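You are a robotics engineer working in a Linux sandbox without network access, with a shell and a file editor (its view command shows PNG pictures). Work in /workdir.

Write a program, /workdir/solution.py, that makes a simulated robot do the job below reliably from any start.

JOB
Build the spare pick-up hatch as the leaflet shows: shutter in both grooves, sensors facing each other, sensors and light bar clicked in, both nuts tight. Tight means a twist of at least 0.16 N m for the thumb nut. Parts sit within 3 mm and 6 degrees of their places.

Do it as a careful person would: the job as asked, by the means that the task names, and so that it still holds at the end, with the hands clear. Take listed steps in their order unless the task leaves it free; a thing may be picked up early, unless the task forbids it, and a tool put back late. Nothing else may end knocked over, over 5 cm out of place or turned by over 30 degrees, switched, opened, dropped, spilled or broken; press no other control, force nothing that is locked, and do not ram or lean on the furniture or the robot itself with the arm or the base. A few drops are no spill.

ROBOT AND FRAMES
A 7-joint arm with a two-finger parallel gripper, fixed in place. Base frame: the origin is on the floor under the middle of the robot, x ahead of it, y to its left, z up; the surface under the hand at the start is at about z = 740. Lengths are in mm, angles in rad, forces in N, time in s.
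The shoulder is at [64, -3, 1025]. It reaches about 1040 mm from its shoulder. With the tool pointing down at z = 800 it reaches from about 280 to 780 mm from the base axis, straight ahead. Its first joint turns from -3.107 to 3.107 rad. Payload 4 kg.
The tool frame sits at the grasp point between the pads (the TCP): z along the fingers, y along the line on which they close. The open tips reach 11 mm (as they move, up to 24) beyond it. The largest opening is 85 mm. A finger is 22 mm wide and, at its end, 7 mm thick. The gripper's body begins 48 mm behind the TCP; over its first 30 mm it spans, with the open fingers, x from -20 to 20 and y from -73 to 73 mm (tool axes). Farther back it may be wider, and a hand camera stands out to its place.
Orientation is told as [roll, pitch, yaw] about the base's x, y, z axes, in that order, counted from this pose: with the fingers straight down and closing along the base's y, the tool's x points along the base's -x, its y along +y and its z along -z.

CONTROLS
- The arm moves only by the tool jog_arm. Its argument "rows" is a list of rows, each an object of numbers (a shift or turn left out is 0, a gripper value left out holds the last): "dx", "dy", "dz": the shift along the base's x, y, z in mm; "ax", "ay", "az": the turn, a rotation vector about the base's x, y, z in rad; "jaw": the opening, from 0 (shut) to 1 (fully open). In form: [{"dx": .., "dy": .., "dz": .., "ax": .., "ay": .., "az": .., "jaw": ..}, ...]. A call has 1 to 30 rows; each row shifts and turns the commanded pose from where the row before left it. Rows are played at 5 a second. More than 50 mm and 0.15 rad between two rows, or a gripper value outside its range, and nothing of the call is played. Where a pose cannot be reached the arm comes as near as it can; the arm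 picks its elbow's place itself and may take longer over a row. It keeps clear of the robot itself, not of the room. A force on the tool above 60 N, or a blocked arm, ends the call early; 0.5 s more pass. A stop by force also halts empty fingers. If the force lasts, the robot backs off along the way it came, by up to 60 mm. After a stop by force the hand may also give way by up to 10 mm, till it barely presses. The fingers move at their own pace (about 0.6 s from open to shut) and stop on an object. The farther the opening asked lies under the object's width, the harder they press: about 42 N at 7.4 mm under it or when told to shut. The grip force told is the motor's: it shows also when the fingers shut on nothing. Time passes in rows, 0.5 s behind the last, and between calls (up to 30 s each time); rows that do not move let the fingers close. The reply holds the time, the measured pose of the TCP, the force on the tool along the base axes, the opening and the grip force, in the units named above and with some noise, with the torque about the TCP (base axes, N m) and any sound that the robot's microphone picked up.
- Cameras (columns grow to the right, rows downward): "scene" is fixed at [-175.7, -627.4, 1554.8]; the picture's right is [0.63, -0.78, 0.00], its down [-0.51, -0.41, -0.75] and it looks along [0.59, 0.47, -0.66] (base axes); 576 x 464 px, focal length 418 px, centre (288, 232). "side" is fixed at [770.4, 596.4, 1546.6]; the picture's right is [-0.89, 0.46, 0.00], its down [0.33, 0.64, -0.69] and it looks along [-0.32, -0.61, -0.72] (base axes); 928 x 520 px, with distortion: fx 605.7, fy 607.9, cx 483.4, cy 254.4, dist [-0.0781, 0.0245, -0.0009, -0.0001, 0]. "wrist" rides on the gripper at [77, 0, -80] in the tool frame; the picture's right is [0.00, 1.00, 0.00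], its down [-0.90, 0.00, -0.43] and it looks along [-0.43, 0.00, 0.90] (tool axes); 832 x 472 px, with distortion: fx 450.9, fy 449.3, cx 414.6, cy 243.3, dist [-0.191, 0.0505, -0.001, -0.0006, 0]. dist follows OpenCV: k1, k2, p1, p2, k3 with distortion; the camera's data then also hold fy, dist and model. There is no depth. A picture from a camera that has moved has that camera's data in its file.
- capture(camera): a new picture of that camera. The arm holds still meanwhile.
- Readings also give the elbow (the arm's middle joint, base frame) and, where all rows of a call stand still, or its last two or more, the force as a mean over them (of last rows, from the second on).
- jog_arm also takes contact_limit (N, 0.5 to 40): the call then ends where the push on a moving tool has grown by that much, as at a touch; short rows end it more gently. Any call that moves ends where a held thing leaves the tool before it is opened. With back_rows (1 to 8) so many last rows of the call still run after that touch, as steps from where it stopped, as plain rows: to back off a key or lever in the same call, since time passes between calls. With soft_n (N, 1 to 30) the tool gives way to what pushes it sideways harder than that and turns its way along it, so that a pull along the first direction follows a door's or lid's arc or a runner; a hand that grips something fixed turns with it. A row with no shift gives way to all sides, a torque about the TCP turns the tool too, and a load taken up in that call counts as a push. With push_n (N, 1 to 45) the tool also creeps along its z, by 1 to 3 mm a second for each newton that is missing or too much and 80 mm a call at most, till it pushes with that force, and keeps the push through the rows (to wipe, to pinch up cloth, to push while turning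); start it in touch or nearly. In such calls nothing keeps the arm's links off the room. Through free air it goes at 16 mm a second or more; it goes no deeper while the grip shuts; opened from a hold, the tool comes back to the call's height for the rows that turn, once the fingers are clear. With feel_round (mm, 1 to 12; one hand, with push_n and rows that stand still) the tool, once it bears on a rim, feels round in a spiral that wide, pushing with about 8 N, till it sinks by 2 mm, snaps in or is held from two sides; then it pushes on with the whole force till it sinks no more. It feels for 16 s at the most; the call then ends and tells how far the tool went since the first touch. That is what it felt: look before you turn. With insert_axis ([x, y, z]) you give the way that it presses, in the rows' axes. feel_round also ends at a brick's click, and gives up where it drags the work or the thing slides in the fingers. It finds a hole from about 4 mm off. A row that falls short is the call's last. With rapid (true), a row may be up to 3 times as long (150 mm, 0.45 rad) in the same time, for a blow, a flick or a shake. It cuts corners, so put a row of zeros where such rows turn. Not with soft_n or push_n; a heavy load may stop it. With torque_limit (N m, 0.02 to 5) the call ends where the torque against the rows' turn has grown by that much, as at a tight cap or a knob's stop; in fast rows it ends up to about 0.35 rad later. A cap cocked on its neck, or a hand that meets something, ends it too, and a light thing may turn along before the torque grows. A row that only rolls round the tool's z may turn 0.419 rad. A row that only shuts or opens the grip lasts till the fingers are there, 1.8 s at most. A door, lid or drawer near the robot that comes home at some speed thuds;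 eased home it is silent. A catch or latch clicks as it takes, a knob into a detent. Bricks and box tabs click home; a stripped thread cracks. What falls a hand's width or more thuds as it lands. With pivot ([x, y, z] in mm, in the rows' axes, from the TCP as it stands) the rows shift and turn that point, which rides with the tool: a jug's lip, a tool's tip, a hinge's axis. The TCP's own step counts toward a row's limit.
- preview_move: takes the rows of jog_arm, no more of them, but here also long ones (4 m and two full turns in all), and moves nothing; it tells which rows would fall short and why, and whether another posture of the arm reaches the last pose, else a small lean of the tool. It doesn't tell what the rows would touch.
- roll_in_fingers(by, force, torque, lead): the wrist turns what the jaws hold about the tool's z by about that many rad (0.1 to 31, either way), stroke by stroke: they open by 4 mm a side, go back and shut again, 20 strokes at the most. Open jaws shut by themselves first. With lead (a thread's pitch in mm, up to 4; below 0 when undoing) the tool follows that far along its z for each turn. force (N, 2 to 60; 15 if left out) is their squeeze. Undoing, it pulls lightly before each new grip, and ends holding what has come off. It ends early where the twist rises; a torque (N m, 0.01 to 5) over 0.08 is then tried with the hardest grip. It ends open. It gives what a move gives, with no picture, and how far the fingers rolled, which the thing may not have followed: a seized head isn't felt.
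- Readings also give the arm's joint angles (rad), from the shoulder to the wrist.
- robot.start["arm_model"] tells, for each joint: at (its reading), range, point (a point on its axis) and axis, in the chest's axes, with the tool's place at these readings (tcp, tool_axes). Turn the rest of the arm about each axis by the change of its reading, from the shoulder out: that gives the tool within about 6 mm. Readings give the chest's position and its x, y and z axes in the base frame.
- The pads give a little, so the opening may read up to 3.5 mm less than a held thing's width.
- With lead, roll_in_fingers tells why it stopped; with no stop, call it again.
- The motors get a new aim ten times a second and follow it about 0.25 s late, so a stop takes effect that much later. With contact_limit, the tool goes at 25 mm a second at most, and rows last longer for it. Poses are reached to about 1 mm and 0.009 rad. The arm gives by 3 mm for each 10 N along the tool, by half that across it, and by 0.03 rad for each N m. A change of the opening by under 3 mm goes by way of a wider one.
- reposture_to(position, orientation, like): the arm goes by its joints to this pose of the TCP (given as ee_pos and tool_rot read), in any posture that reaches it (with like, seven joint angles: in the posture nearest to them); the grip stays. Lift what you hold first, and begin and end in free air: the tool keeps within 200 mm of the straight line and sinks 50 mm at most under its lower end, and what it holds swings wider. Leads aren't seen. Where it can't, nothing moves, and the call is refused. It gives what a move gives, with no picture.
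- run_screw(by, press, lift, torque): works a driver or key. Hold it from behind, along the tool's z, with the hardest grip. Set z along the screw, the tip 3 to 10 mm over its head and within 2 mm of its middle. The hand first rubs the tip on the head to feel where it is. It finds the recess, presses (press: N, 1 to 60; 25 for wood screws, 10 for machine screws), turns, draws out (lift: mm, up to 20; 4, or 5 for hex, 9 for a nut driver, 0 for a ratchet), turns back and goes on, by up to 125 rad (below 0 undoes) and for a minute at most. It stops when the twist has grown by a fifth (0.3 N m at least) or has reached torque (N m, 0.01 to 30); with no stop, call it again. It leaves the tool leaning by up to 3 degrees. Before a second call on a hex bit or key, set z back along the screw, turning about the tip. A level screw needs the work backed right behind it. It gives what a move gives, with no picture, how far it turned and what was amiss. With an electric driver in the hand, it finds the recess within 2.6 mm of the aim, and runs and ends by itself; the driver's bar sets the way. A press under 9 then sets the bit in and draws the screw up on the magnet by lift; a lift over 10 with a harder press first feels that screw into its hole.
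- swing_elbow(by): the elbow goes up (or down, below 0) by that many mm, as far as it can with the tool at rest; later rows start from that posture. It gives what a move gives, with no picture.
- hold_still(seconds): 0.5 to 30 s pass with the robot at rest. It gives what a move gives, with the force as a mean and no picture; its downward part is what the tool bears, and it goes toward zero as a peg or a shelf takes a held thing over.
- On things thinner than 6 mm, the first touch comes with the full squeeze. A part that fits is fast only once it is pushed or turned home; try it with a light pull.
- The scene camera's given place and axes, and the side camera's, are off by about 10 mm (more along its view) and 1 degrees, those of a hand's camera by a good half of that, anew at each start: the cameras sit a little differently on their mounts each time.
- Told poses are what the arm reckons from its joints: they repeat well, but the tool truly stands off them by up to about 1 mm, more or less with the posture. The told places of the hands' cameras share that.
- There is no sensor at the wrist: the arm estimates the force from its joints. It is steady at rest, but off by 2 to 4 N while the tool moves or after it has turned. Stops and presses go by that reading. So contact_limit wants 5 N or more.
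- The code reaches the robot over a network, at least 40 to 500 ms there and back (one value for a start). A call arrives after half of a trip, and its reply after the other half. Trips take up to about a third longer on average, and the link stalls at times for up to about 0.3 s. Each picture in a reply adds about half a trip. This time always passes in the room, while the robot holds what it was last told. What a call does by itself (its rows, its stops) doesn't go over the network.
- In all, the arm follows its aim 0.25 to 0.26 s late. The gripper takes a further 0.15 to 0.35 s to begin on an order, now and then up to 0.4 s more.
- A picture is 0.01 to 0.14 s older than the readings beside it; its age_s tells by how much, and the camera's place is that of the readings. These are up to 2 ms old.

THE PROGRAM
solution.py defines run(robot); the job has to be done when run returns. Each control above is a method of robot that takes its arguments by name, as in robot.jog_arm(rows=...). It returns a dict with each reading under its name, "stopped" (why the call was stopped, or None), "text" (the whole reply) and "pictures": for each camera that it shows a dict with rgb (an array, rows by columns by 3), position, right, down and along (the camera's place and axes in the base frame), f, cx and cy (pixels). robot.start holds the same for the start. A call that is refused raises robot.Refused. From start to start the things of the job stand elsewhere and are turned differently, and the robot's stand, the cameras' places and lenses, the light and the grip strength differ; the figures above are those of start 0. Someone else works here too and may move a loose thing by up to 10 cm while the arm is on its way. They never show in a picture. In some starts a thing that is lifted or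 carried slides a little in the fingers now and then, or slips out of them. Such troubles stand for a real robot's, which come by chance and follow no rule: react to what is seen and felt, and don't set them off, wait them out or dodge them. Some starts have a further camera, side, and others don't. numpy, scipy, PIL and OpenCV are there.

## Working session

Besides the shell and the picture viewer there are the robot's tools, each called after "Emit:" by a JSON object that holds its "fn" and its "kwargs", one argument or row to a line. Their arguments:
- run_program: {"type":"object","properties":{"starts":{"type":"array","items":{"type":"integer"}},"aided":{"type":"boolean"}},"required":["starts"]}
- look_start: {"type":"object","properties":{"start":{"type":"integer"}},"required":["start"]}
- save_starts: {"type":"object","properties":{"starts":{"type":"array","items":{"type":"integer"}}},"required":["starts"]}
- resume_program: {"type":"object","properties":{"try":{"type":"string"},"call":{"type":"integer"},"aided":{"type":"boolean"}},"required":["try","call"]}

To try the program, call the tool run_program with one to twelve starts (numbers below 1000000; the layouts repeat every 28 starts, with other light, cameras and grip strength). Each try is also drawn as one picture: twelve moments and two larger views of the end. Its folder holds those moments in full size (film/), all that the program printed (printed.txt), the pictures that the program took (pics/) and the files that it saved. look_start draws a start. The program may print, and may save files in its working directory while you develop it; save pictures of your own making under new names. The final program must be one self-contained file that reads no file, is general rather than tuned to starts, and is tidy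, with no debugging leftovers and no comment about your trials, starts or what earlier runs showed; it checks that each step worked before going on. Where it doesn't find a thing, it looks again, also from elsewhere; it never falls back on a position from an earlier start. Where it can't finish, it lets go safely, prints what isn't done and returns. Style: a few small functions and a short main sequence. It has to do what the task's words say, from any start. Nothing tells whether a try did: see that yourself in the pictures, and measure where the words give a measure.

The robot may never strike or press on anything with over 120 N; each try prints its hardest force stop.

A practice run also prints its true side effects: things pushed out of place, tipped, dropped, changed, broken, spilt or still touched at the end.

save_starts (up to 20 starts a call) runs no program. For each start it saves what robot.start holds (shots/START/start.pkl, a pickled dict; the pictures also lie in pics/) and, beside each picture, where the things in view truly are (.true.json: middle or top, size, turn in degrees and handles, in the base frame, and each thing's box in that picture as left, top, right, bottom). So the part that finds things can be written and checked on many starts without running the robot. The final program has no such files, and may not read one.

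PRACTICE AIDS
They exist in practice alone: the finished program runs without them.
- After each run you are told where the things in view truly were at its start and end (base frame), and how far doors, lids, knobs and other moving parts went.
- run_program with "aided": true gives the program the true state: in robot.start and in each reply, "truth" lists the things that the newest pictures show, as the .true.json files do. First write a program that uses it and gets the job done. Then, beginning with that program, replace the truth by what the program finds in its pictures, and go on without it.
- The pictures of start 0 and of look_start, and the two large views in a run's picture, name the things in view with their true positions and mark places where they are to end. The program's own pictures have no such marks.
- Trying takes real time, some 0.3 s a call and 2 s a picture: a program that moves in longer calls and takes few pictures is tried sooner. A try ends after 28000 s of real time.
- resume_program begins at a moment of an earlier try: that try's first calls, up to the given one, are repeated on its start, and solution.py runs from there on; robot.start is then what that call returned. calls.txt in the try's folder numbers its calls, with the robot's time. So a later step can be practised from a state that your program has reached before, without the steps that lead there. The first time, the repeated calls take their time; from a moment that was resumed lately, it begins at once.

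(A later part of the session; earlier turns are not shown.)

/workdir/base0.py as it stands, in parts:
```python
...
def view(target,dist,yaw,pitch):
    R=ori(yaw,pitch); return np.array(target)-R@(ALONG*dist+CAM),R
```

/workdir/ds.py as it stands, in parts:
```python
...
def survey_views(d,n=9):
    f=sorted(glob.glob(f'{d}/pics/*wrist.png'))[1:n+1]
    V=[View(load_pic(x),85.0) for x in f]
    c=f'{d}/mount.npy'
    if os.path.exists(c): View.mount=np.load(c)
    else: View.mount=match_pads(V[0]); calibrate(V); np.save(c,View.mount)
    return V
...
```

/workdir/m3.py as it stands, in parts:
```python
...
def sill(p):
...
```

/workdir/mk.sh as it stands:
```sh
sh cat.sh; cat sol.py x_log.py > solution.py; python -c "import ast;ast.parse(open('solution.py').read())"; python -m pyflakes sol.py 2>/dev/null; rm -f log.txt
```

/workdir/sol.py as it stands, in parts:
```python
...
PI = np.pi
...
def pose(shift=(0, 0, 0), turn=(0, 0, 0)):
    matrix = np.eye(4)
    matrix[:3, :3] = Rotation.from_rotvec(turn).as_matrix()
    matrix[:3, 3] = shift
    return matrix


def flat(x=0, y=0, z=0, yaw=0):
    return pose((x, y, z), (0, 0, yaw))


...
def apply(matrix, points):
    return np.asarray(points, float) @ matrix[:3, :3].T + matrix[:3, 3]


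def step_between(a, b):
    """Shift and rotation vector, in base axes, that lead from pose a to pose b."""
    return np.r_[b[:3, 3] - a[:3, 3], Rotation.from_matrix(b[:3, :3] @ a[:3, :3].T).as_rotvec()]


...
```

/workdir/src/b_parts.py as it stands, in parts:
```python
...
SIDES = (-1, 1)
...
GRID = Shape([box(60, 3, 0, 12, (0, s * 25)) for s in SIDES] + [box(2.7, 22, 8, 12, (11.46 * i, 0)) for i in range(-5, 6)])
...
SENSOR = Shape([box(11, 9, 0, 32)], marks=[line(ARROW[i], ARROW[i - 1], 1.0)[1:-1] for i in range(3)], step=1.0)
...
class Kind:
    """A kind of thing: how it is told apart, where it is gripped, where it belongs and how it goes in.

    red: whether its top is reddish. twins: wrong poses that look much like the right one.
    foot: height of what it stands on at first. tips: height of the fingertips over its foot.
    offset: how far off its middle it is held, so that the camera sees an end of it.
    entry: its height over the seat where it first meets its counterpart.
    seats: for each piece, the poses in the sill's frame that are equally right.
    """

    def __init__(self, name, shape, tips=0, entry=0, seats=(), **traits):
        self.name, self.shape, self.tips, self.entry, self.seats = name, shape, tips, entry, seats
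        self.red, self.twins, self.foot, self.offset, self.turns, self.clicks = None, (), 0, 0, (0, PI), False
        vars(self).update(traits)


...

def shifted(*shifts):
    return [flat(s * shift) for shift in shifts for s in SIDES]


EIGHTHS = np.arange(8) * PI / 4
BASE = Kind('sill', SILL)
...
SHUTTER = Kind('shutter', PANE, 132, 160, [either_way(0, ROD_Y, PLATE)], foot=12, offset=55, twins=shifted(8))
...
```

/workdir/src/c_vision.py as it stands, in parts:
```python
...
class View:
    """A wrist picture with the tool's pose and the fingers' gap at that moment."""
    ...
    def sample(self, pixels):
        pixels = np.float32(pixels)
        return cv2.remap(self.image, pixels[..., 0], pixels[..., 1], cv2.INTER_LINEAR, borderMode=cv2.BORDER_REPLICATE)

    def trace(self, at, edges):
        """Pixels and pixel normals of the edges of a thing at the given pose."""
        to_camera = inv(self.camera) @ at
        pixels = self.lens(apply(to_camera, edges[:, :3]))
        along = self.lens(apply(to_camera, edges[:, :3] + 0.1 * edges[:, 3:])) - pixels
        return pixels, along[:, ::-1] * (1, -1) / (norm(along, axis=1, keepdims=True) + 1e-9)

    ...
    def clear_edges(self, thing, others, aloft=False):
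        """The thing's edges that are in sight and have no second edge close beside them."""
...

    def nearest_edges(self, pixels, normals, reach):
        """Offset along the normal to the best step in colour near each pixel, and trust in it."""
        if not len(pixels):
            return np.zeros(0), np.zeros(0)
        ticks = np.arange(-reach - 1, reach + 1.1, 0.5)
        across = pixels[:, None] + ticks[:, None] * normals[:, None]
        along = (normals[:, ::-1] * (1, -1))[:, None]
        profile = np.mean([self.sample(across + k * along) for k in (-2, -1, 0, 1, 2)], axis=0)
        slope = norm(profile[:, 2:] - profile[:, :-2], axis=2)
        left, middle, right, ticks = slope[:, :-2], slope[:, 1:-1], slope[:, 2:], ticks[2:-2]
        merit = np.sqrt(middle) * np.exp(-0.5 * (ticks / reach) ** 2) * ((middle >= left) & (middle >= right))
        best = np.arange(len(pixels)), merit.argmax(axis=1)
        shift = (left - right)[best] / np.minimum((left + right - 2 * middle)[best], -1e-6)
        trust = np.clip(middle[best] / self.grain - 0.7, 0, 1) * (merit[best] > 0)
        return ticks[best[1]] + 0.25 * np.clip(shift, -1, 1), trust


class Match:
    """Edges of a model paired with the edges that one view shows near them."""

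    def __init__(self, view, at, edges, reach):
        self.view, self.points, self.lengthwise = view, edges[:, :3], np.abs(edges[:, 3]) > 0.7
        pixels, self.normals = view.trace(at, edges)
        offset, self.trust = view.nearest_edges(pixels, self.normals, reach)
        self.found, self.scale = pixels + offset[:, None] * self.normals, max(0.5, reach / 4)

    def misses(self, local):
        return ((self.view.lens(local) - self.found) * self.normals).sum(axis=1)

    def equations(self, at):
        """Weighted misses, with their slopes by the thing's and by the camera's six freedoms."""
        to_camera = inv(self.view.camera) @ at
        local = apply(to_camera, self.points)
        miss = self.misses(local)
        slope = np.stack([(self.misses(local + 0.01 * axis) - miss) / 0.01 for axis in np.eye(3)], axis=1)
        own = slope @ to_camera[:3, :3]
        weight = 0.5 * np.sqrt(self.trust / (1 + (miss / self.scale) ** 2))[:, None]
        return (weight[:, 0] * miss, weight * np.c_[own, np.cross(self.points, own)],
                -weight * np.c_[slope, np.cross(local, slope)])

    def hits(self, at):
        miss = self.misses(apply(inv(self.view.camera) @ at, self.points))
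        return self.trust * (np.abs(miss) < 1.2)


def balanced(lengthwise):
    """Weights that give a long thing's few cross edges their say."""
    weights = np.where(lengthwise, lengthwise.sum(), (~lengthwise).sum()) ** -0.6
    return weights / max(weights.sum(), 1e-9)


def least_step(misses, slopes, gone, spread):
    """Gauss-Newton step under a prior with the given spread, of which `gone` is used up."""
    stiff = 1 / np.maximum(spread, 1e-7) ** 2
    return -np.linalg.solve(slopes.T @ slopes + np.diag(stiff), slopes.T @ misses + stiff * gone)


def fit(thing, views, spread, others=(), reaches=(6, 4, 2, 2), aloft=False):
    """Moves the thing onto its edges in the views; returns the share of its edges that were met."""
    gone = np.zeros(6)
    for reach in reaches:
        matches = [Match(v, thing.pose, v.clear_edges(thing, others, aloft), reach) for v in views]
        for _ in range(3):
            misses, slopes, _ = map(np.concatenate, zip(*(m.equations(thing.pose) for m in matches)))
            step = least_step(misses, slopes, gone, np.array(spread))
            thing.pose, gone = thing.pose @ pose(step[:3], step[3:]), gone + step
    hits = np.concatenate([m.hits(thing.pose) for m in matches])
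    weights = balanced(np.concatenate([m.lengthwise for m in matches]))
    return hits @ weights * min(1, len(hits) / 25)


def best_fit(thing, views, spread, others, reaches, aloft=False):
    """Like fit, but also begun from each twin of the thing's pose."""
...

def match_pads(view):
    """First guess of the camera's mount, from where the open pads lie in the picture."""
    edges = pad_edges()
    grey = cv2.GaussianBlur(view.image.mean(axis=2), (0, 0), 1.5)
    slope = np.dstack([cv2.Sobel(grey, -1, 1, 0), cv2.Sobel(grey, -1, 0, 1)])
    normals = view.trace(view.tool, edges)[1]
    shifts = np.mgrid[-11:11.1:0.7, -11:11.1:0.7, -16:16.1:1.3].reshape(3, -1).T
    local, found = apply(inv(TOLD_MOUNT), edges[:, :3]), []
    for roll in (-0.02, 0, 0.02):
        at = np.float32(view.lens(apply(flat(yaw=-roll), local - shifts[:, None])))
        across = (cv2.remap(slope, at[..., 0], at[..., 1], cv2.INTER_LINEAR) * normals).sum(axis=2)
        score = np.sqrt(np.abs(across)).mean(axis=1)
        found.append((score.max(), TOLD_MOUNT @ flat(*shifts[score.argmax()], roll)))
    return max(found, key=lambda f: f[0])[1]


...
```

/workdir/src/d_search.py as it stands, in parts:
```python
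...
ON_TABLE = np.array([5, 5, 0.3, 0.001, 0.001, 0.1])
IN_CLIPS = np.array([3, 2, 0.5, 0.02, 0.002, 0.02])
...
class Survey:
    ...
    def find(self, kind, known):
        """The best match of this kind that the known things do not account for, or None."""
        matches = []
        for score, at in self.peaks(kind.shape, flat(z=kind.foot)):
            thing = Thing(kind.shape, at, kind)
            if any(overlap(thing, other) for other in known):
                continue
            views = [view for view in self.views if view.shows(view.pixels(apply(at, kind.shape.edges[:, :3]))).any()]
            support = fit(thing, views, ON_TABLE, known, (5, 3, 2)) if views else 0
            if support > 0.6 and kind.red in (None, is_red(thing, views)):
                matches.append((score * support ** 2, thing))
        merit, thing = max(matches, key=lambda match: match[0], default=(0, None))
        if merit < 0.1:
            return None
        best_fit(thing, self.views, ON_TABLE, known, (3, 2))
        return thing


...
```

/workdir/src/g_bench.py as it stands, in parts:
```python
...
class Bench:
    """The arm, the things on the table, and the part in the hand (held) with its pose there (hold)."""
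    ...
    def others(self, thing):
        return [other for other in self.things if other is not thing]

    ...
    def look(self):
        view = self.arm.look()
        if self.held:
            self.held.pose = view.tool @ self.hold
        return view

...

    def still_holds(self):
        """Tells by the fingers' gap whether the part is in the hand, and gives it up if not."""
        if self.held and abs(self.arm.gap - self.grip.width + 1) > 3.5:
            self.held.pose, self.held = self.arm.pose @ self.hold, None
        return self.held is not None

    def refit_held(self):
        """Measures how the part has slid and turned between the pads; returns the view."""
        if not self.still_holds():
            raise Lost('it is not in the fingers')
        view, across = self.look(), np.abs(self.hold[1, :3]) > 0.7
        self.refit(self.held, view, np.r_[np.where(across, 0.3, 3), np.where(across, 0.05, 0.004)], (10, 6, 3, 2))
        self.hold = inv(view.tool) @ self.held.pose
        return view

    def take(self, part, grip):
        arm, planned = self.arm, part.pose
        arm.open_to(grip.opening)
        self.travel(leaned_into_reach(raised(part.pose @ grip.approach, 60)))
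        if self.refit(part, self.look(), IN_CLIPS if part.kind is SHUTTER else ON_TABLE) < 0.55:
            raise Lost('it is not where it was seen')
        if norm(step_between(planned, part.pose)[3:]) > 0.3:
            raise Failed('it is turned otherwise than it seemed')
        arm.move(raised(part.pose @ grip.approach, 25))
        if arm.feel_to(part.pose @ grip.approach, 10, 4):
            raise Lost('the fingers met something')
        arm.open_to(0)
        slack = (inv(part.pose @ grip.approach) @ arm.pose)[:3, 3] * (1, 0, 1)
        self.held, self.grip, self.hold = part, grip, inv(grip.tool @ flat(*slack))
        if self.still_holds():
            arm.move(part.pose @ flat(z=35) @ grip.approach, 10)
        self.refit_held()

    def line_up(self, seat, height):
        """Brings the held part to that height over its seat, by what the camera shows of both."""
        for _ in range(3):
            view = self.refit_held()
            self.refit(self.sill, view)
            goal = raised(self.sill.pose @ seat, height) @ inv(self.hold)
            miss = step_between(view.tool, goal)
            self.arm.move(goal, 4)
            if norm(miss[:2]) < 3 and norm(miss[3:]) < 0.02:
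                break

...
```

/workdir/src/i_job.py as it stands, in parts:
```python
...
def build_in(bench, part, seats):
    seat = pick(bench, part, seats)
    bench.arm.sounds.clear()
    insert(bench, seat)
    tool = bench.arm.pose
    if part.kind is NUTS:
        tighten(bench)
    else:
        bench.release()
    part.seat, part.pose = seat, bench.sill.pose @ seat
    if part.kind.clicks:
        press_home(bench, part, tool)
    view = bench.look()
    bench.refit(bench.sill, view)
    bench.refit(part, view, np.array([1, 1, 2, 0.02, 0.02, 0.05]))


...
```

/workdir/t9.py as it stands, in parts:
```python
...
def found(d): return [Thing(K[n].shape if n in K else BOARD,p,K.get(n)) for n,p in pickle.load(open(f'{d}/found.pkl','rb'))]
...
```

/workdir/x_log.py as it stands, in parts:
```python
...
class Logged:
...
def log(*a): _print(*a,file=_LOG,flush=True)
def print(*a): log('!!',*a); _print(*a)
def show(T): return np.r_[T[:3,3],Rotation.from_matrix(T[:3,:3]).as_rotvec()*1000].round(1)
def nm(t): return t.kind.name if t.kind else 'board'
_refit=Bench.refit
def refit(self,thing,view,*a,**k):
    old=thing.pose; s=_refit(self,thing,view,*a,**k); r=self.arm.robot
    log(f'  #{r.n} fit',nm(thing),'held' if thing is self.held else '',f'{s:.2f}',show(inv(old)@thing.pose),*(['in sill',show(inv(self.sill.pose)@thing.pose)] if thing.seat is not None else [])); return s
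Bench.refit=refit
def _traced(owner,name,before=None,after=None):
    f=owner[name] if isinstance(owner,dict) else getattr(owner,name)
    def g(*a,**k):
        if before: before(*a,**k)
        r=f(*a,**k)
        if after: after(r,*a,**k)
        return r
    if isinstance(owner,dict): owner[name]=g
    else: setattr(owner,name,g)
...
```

View /workdir/v/a.png

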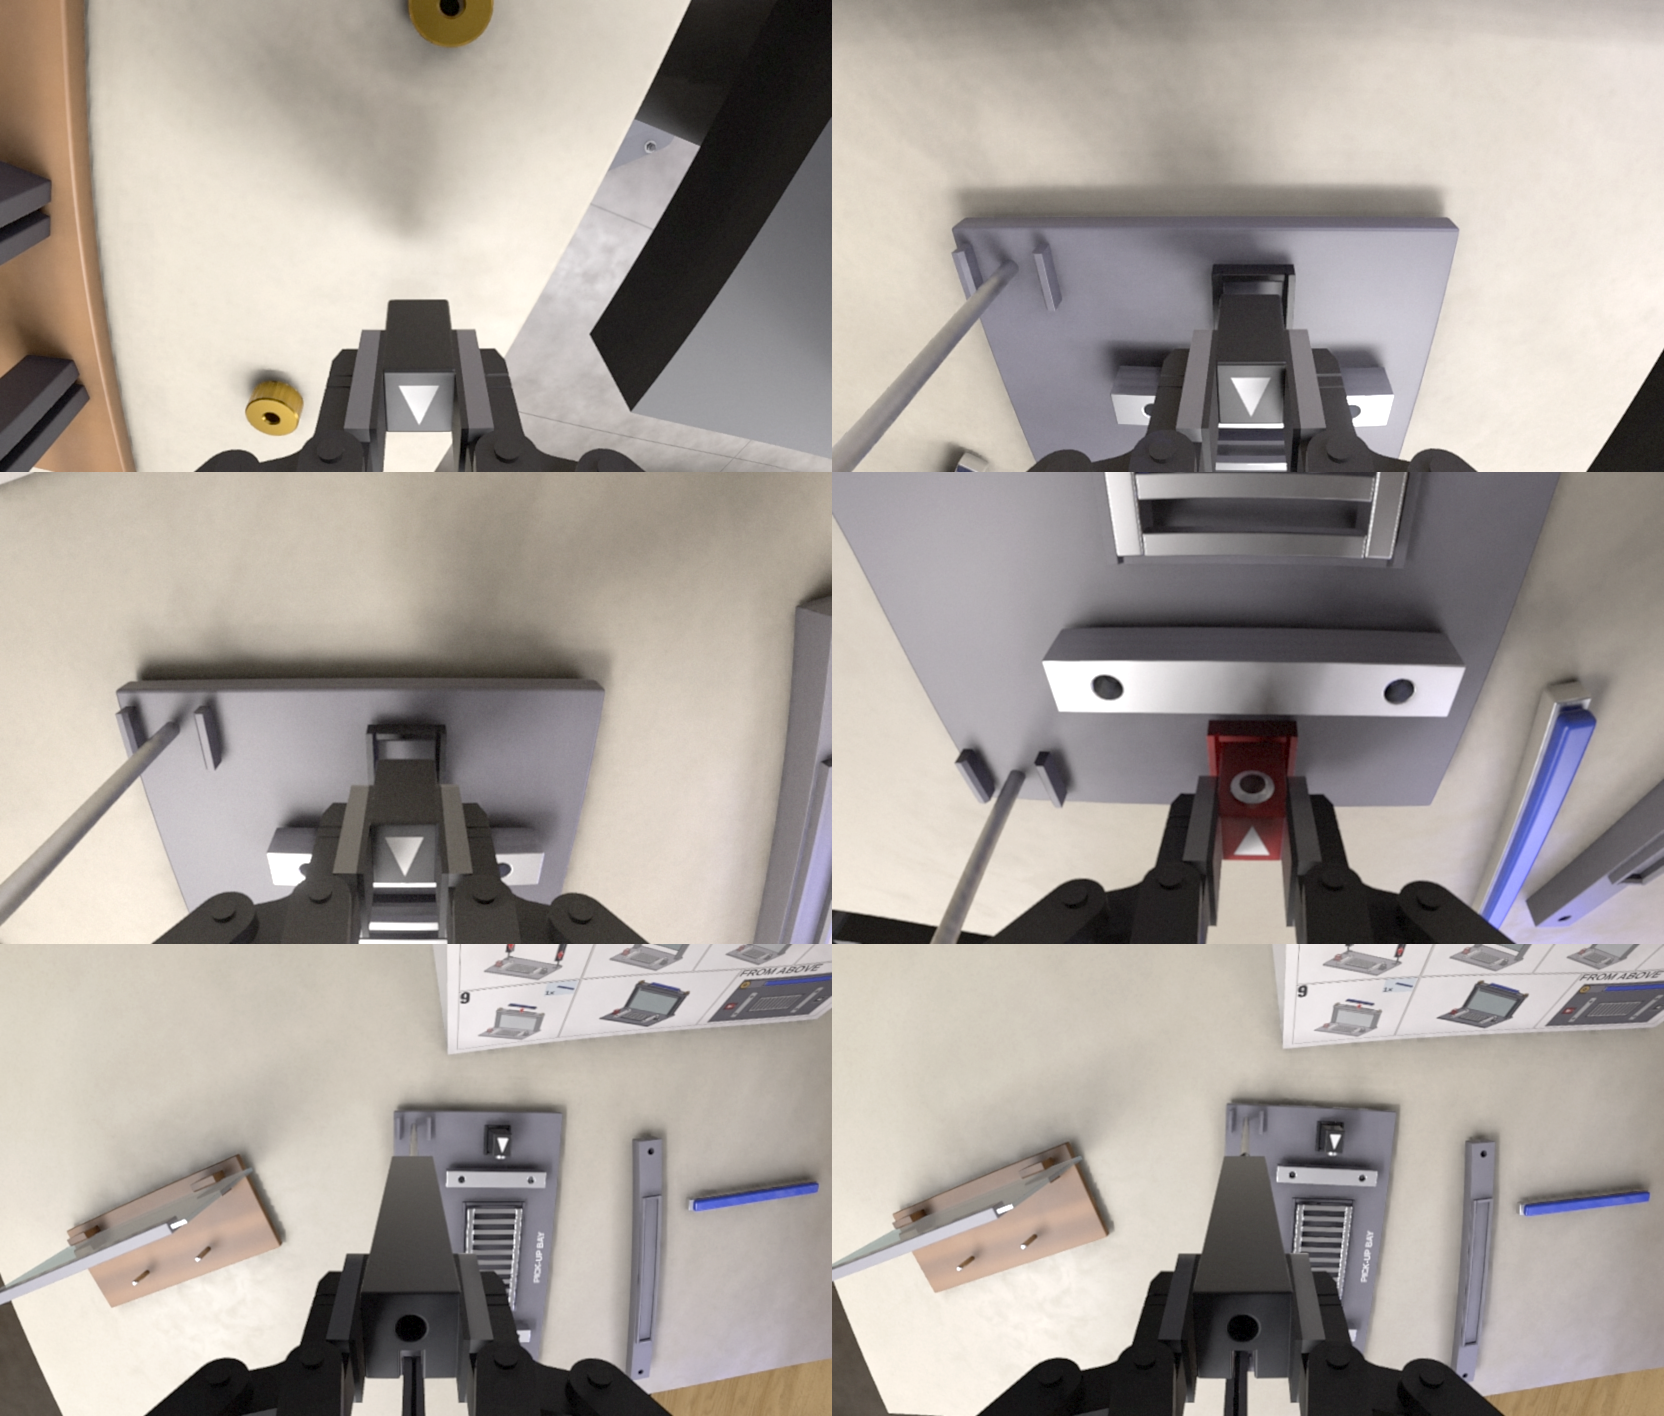

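```bash
cd /workdir; python - <<'E'
def sub(f,a,b):
    s=open(f).read(); assert s.count(a)==1,(f,a,s.count(a)); open(f,'w').write(s.replace(a,b))
f='src/c_vision.py'
s=open(f).read()
a=s.index('    def nearest_edges('); b=s.index('class Match:')
s=s[:a]+'''    def steps(self, pixels, normals, reach):
        """The step in colour at every half pixel within reach along the normals, in units of the grain."""
        ticks = np.arange(-reach - 0.5, reach + 0.6, 0.5)
        across = pixels[:, None] + ticks[:, None] * normals[:, None]
        along = (normals[:, ::-1] * (1, -1))[:, None]
        profile = np.mean([self.sample(across + k * along) for k in (-2, -1, 0, 1, 2)], axis=0)
        return norm(profile[:, 2:] - profile[:, :-2], axis=2) / self.grain

    def nearest_edges(self, pixels, normals, reach):
        """Offset along the normal to the best step in colour near each pixel, and trust in it."""
        if not len(pixels):
            return np.zeros(0), np.zeros(0)
        slope, ticks = self.steps(pixels, normals, reach + 0.5), np.arange(-reach, reach + 0.1, 0.5)
        left, middle, right = slope[:, :-2], slope[:, 1:-1], slope[:, 2:]
        merit = np.sqrt(middle) * np.exp(-0.5 * (ticks / reach) ** 2) * ((middle >= left) & (middle >= right))
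        best = np.arange(len(pixels)), merit.argmax(axis=1)
        shift = (left - right)[best] / np.minimum((left + right - 2 * middle)[best], -1e-6)
        trust = np.clip(middle[best] - 0.7, 0, 1) * (merit[best] > 0)
        return ticks[best[1]] + 0.25 * np.clip(shift, -1, 1), trust


'''+s[b:]
a=s.index('def fit('); b=s.index('def match_pads(')
s=s[:a]+'''def in_frame(frame, edges):
    back = inv(frame)
    return np.c_[apply(back, edges[:, :3]), edges[:, 3:] @ back[:3, :3].T]


def fit(thing, views, spread, others=(), reaches=(6, 4, 2, 2), pivot=None):
    """Moves the thing onto its edges in the views; returns the share of its edges that were met.

    The spread tells how far it may be off: in its own frame or, if it is held aloft, in the pivot's.
    """
    gone, frame = np.zeros(6), flat() if pivot is None else pivot
    for reach in reaches:
        at = thing.pose @ frame
        matches = [Match(v, at, in_frame(frame, v.clear_edges(thing, others, pivot is not None)), reach) for v in views]
        for _ in range(3):
            misses, slopes, _ = map(np.concatenate, zip(*(m.equations(at) for m in matches)))
            step = least_step(misses, slopes, gone, np.array(spread))
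            at, gone = at @ pose(step[:3], step[3:]), gone + step
        thing.pose = at @ inv(frame)
    hits = np.concatenate([m.hits(at) for m in matches])
    weights = balanced(np.concatenate([m.lengthwise for m in matches]))
    return hits @ weights * min(1, len(hits) / 25)


def scan(thing, view, spans, others, pivot=None):
    """Tries all shifts and turns within the spans, and moves the thing to where the most edges are met."""
    frame = flat() if pivot is None else pivot
    at, edges = thing.pose @ frame, in_frame(frame, view.clear_edges(thing, others, pivot is not None))
    if len(edges) < 10:
        return
    edges, ways = edges[::len(edges) // 250 + 1], np.diag(spans)[np.nonzero(spans)]
    pixels, normals = view.trace(at, edges)
    moves = np.array([((view.trace(at @ pose(way[:3] / 50, way[3:] / 50), edges)[0] - pixels) * normals).sum(axis=1) * 50
                      for way in ways], np.float32)
    counts = np.clip(np.percentile(np.abs(moves), 90, axis=1) / 1.2, 2, 22).astype(int)
    shares = np.float32(list(product(*(np.linspace(-1, 1, 2 * count + 1) for count in counts))))
    reach = np.ceil(np.abs(moves).sum(axis=0).max())
    slope = view.steps(pixels, normals, reach + 3)
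    sharp = np.maximum(slope[:, 6:-6] - (slope[:, :-12] + slope[:, 12:]) / 2, 0)
    met = np.float32(sharp / (sharp + 1.5))[np.arange(len(edges)), np.int32(2 * (shares @ moves + reach) + 0.5)]
    step = shares[np.argmax(met @ balanced(np.abs(edges[:, 3]) > 0.7) - 0.04 * norm(shares, axis=1) ** 0.5)] @ ways
    thing.pose = at @ pose(step[:3], step[3:]) @ inv(frame)


'''+s[b:]
open(f,'w').write(s)
sub('src/d_search.py','''        if merit < 0.1:
            return None
        best_fit(thing, self.views, ON_TABLE, known, (3, 2))
        return thing''','''        return thing if merit > 0.1 else None''')
f='src/b_parts.py'
s=open(f).read()
import re
s=re.sub(r', twins=(shifted\([^)]*\)|\[flat\(yaw=PI\)\])','',s)
s=s.replace('''def shifted(*shifts):
    return [flat(s * shift) for shift in shifts for s in SIDES]


''','').replace(" twins: wrong poses that look much like the right one.","").replace("self.red, self.twins, self.foot, self.offset, self.turns, self.clicks = None, (), 0,","self.red, self.foot, self.offset, self.turns, self.clicks = None, 0,")
open(f,'w').write(s)
f='src/g_bench.py'
s=open(f).read()
a=s.index('    def refit(self'); b=s.index('    def still_holds(')
s=s[:a]+'''    def refit(self, thing, view, spans=(14, 14, 0, 0, 0, 0.12), spread=ON_TABLE, pivot=None):
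        """Corrects the thing's pose by the view; returns the share of its edges that were met."""
        scan(thing, view, spans, self.others(thing), pivot)
        return fit(thing, [view], spread, self.others(thing), (2.5, 2), pivot)

    def refit_sill(self, view):
        support = self.refit(self.sill, view, (8, 8, 0, 0, 0, 0.03))
        for part in self.things:
            if part.seat is not None:
                part.pose = self.sill.pose @ part.seat
        return support

'''+s[b:]
s=s.replace('''        view, across = self.look(), np.abs(self.hold[1, :3]) > 0.7
        self.refit(self.held, view, np.r_[np.where(across, 0.3, 3), np.where(across, 0.05, 0.004)], (10, 6, 3, 2))
''','''        view, pads = self.look(), inv(self.hold) @ flat(z=12)
        self.refit(self.held, view, (3, 0, 8, 0, 0.06, 0), (0.3, 0.2, 2, 0.003, 0.01, 0.003), pads)
''').replace("self.refit(part, self.look(), IN_CLIPS if part.kind is SHUTTER else ON_TABLE)","self.refit(part, self.look(), spread=IN_CLIPS if part.kind is SHUTTER else ON_TABLE)").replace("            self.refit(self.sill, view)\n","            self.refit_sill(view)\n")
open(f,'w').write(s)
sub('src/i_job.py','''    bench.refit(bench.sill, view)
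    bench.refit(part, view, np.array([1, 1, 2, 0.02, 0.02, 0.05]))''','''    bench.refit_sill(view)
    bench.refit(part, view, (2, 2, 0, 0, 0, 0.02), (1, 1, 2, 0.02, 0.02, 0.05))''')
s=open('x_log.py').read()
a=s.index('_refit=Bench.refit'); b=s.index('def _traced')
s=s[:a]+'''import pickle as _pk
_REC=open('fits.pkl','wb')
_TN={'beam sender':'sender','beam receiver':'receiver','shutter pane':'shutter','hatch sill':'sill'}
_refit=Bench.refit
def refit(self,thing,view,*a,**k):
    old=thing.pose; hold=self.hold; s=_refit(self,thing,view,*a,**k); r=self.arm.robot; held=thing is self.held
    mid=apply(thing.pose,(thing.shape.low+thing.shape.high)/2+(1.5*(thing.shape is SENSOR),0,0))
    T=sorted([t for t in r.last if _TN.get(t['name'],t['name'])==nm(thing)],key=lambda t:norm(mid-t['centre']))[:1]
    _pk.dump(dict(call=r.n,name=nm(thing),held=held,old=old,new=thing.pose,support=s,gap=view.gap,mount=View.mount,others=[(nm(t),t.pose) for t in self.others(thing)],truth=T,seat=thing.seat,grip=self.grip.tool if held else None),_REC); _REC.flush()
    pads=view.tool@flat(z=12); d=show(inv(pads)@thing.pose@inv(old)@pads) if held else show(inv(old)@thing.pose)
    tr=['true-est',(view.tool[:3,:3].T@(T[0]['centre']-mid)).round(1),'tilt',T[0].get('tilt')] if T and thing is not self.sill else []
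    log(f'  #{r.n} fit',nm(thing),'held' if held else '',f'{s:.2f}',d,*(['in sill',show(inv(self.sill.pose)@thing.pose)] if thing.seat is not None else []),*tr); return s
Bench.refit=refit
'''+s[b:]
open('x_log.py','w').write(s)
E
sh mk.sh; rm -f fits.pkl
cat > t11.py <<'E'
from t9 import *
import time
d='runs/012_start1'; V=survey_views(d); T=found(d); g=[t for t in T if t.shape is GRID][0]
v=min(V,key=lambda v:norm(v.pixels(g.pose[None,:3,3])[0]-v.centre)); p=g.pose.copy()
for th in (g,T[0]):
  p=th.pose.copy(); v=min(V,key=lambda v:norm(v.pixels(th.pose[None,:3,3])[0]-v.centre))
  for off in (flat(),flat(7,-3,0,.02),flat(-6,5,0,-.03)):
    th.pose=p@off; t0=time.time(); scan(th,v,(14,14,0,0,0,.12),[]); print(time.time()-t0,step_between(p,th.pose),fit(th,[v],ON_TABLE,[],(2.5,2)),step_between(p,th.pose))
E
python t11.py
```

```text
0.013218879699707031 [-4.47 -2.88 -0.   -0.   -0.    0.06] 0.8156589043644542 [-4.32 -3.19 -0.05 -0.   -0.    0.05]
0.013992071151733398 [-5.04 -2.71 -0.   -0.   -0.    0.06] 0.8319919445940362 [-4.59 -3.1  -0.05 -0.   -0.    0.06]
0.012679338455200195 [ 0.83  5.91  0.   -0.   -0.    0.03] 0.8740083061131495 [ 0.37  6.22  0.07  0.   -0.    0.04]
0.11391830444335938 [0. 0. 0. 0. 0. 0.] 0.9092443249828033 [-0.11  0.34  0.08 -0.    0.   -0.  ]
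0.06310129165649414 [-0.72  0.28  0.    0.    0.    0.  ] 0.9110465011922035 [-0.13  0.36  0.07 -0.    0.   -0.  ]
0.07216715812683105 [-0.56  0.91  0.    0.    0.   -0.  ] 0.9105767200530475 [-0.13  0.37  0.07 -0.    0.   -0.  ]
```

Emit:
{"fn": "run_program", "kwargs": {
  "starts": [0,13,5,16],
  "aided": true
}}

```text
start 0: the program ran to its end; ended at 455 s after 227 calls; force stops 0; side effects: hatch shutter is still touched; picture: runs/014_start0/film.png
truly, at the start (base frame, mm): hatch sill middle [601.0, -87.0, 839.0], turned 7.0 degrees; door guide middle [529.0, 255.0, 832.0], turned -180.0 degrees; cup rail middle [620.0, -514.0, 747.0], turned -156.0 degrees; door guide middle [514.0, 167.0, 832.0], turned 160.0 degrees; cup rail middle [499.0, -506.0, 747.0], turned -165.0 degrees; bay grid middle [386.0, -466.0, 746.0], turned 36.0 degrees; shutter pane middle [584.0, 200.0, 828.0], turned -100.0 degrees; head bar middle [505.0, -323.0, 751.0], turned -1.0 degrees; beam sender middle [277.0, 78.0, 756.0], turned -63.0 degrees; beam receiver middle [316.0, 207.0, 756.0], turned -104.0 degrees; thumb nut middle [335.0, -91.0, 746.0], turned 136.0 degrees; thumb nut middle [407.0, 180.0, 746.0], turned 57.0 degrees; light bar middle [423.0, -251.0, 748.0], turned -161.0 degrees; parts board middle [552.0, 206.0, 761.0], turned -100.0 degrees
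truly, at the end (base frame, mm): hatch sill middle [601.0, -87.0, 839.0], turned 7.0 degrees; door guide middle [733.0, -6.0, 833.0], turned -173.0 degrees; cup rail middle [695.0, -94.0, 760.0], turned -173.0 degrees; door guide middle [454.0, -39.0, 833.0], turned 7.0 degrees; cup rail middle [512.0, -115.0, 760.0], turned -173.0 degrees; bay grid middle [604.0, -105.0, 759.0], turned -173.0 degrees; shutter pane middle [592.0, -22.0, 990.0], turned -173.0 degrees; head bar middle [505.0, -323.0, 751.0], turned -1.0 degrees; beam sender middle [476.0, -120.0, 769.0], turned 7.0 degrees; beam receiver middle [731.0, -90.0, 769.0], turned 6.0 degrees; thumb nut middle [335.0, -91.0, 746.0], turned 136.0 degrees; thumb nut middle [407.0, 180.0, 746.0], turned 57.0 degrees; light bar middle [423.0, -251.0, 748.0], turned -161.0 degrees; parts board middle [552.0, 206.0, 761.0], turned -100.0 degrees
bay grid: it is not in the fingers
shutter: it does not go into its place
rt, seats)
  File "solution.py", line 1196, in g
    r=f(*a,**k)
  File "solution.py", line 1117, in build_in
    insert(bench, seat)
    ~~~~~~^^^^^^^^^^^^^
  File "solution.py", line 1087, in insert
    raise Failed('it does not go into its place')
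<run_path>.Failed: it does not go into its place

start 13: the program ran to its end; ended at 486 s after 217 calls; force stops 0; side effects: hatch shutter is still touched; picture: runs/014_start13/film.png
truly, at the start (base frame, mm): hatch sill middle [449.0, -68.0, 839.0], turned -89.0 degrees; door guide middle [422.0, 284.0, 832.0], turned -162.0 degrees; cup rail middle [571.0, -404.0, 747.0], turned 87.0 degrees; door guide middle [435.0, 196.0, 832.0], turned 178.0 degrees; cup rail middle [624.0, -499.0, 747.0], turned 16.0 degrees; bay grid middle [356.0, -431.0, 746.0], turned 124.0 degrees; shutter pane middle [492.0, 249.0, 828.0], turned -82.0 degrees; head bar middle [427.0, -321.0, 751.0], turned -178.0 degrees; beam sender middle [655.0, 186.0, 756.0], turned -88.0 degrees; beam receiver middle [284.0, 181.0, 756.0], turned -69.0 degrees; thumb nut middle [321.0, 264.0, 746.0], turned 32.0 degrees; thumb nut middle [308.0, 90.0, 746.0], turned 175.0 degrees; light bar middle [626.0, -5.0, 748.0], turned -122.0 degrees; hatch leaflet middle [792.0, -333.0, 873.0], turned -88.0 degrees
truly, at the end (base frame, mm): hatch sill middle [449.0, -68.0, 839.0], turned -89.0 degrees; door guide middle [517.0, -205.0, 833.0], turned 93.0 degrees; cup rail middle [429.0, 24.0, 760.0], turned 91.0 degrees; door guide middle [510.0, 75.0, 833.0], turned -89.0 degrees; cup rail middle [433.0, -160.0, 760.0], turned 91.0 degrees; bay grid middle [431.0, -67.0, 759.0], turned 92.0 degrees; shutter pane middle [513.0, -64.0, 991.0], turned 92.0 degrees; head bar middle [427.0, -321.0, 751.0], turned -178.0 degrees; beam sender middle [428.0, 60.0, 769.0], turned -88.0 degrees; beam receiver middle [434.0, -196.0, 769.0], turned -89.0 degrees; thumb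 nut middle [321.0, 264.0, 746.0], turned 32.0 degrees; thumb nut middle [308.0, 90.0, 746.0], turned 175.0 degrees; light bar middle [626.0, -5.0, 748.0], turned -122.0 degrees; hatch leaflet middle [792.0, -333.0, 873.0], turned -88.0 degrees
shutter: it does not go into its place
rt, seats)
  File "solution.py", line 1196, in g
    r=f(*a,**k)
  File "solution.py", line 1117, in build_in
    insert(bench, seat)
    ~~~~~~^^^^^^^^^^^^^
  File "solution.py", line 1087, in insert
    raise Failed('it does not go into its place')
<run_path>.Failed: it does not go into its place

start 5: the program ran to its end; ended at 908 s after 323 calls; force stops 0; side effects: hatch lamp is still touched; picture: runs/014_start5/film.png
truly, at the start (base frame, mm): hatch sill middle [396.0, 383.0, 839.0], turned 26.0 degrees; door guide middle [146.0, 698.0, 832.0], turned -123.0 degrees; cup rail middle [542.0, 88.0, 747.0], turned 57.0 degrees; door guide middle [211.0, 637.0, 832.0], turned -143.0 degrees; cup rail middle [728.0, 191.0, 747.0], turned -49.0 degrees; bay grid middle [867.0, 193.0, 746.0], turned 51.0 degrees; shutter pane middle [223.0, 714.0, 828.0], turned -43.0 degrees; head bar middle [530.0, 202.0, 751.0], turned 43.0 degrees; beam sender middle [301.0, 560.0, 756.0], turned 72.0 degrees; beam receiver middle [137.0, 408.0, 756.0], turned 143.0 degrees; thumb nut middle [210.0, 504.0, 746.0], turned -110.0 degrees; thumb nut middle [174.0, 435.0, 746.0], turned -117.0 degrees; light bar middle [620.0, 209.0, 748.0], turned 36.0 degrees
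truly, at the end (base frame, mm): hatch sill middle [396.0, 383.0, 839.0], turned 26.0 degrees; door guide middle [241.0, 380.0, 833.0], turned 25.0 degrees; cup rail middle [320.0, 327.0, 760.0], turned 25.0 degrees; door guide middle [493.0, 502.0, 833.0], turned -155.0 degrees; cup rail middle [487.0, 407.0, 760.0], turned -154.0 degrees; bay grid middle [404.0, 367.0, 759.0], turned 25.0 degrees; shutter pane middle [366.0, 441.0, 829.0], turned 26.0 degrees; head bar middle [368.0, 442.0, 924.0], turned 26.0 degrees; beam sender middle [288.0, 311.0, 769.0], turned 25.0 degrees; beam receiver middle [519.0, 422.0, 769.0], turned 25.0 degrees; thumb nut middle [239.0, 380.0, 937.0], turned 8.0 degrees; thumb nut middle [497.0, 503.0, 937.0], turned -90.0 degrees; light bar middle [368.0, 442.0, 940.0], turned 26.0 degrees; parts board middle [200.0, 690.0, 761.0], turned -43.0 degrees; hatch leaflet middle [752.0, 487.0, 873.0], turned -52.0 degrees
light bar: it does not go into its place
rt, seats)
  File "solution.py", line 1196, in g
    r=f(*a,**k)
  File "solution.py", line 1117, in build_in
    insert(bench, seat)
    ~~~~~~^^^^^^^^^^^^^
  File "solution.py", line 1087, in insert
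    raise Failed('it does not go into its place')
<run_path>.Failed: it does not go into its place

start 16: the program ran to its end; ended at 378 s after 208 calls; force stops 0; side effects: hatch guide0 is still touched; picture: runs/014_start16/film.png
truly, at the start (base frame, mm): hatch sill middle [579.0, -71.0, 839.0], turned -6.0 degrees; door guide middle [592.0, 307.0, 832.0], turned -155.0 degrees; cup rail middle [417.0, -216.0, 747.0], turned 82.0 degrees; door guide middle [616.0, 221.0, 832.0], turned -175.0 degrees; cup rail middle [720.0, -419.0, 747.0], turned 0.0 degrees; bay grid middle [425.0, -455.0, 746.0], turned 107.0 degrees; shutter pane middle [666.0, 280.0, 828.0], turned -75.0 degrees; head bar middle [537.0, -271.0, 751.0], turned 2.0 degrees; beam sender middle [791.0, 47.0, 756.0], turned -48.0 degrees; beam receiver middle [372.0, -7.0, 756.0], turned 79.0 degrees; thumb nut middle [488.0, 101.0, 746.0], turned 75.0 degrees; thumb nut middle [437.0, 133.0, 746.0], turned 16.0 degrees; light bar middle [612.0, -413.0, 748.0], turned 91.0 degrees
truly, at the end (base frame, mm): hatch sill middle [579.0, -71.0, 839.0], turned -6.0 degrees; door guide middle [715.0, -26.0, 1021.0], turned 175.0 degrees; cup rail middle [486.0, -78.0, 760.0], turned -6.0 degrees; door guide middle [446.0, 9.0, 833.0], turned -6.0 degrees; cup rail middle [669.0, -98.0, 760.0], turned 174.0 degrees; bay grid middle [578.0, -88.0, 759.0], turned 174.0 degrees; shutter pane middle [666.0, 280.0, 828.0], turned -75.0 degrees; head bar middle [537.0, -271.0, 751.0], turned 2.0 degrees; beam sender middle [450.0, -75.0, 769.0], turned -6.0 degrees; beam receiver middle [705.0, -102.0, 769.0], turned -6.0 degrees; thumb nut middle [488.0, 101.0,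 746.0], turned 75.0 degrees; thumb nut middle [437.0, 133.0, 746.0], turned 16.0 degrees; light bar middle [612.0, -413.0, 748.0], turned 91.0 degrees; hatch leaflet middle [899.0, -268.0, 873.0], turned -88.0 degrees
bay grid: it is not in the fingers
door guide: it does not go into its place
rt, seats)
  File "solution.py", line 1196, in g
    r=f(*a,**k)
  File "solution.py", line 1117, in build_in
    insert(bench, seat)
    ~~~~~~^^^^^^^^^^^^^
  File "solution.py", line 1087, in insert
    raise Failed('it does not go into its place')
<run_path>.Failed: it does not go into its place
```

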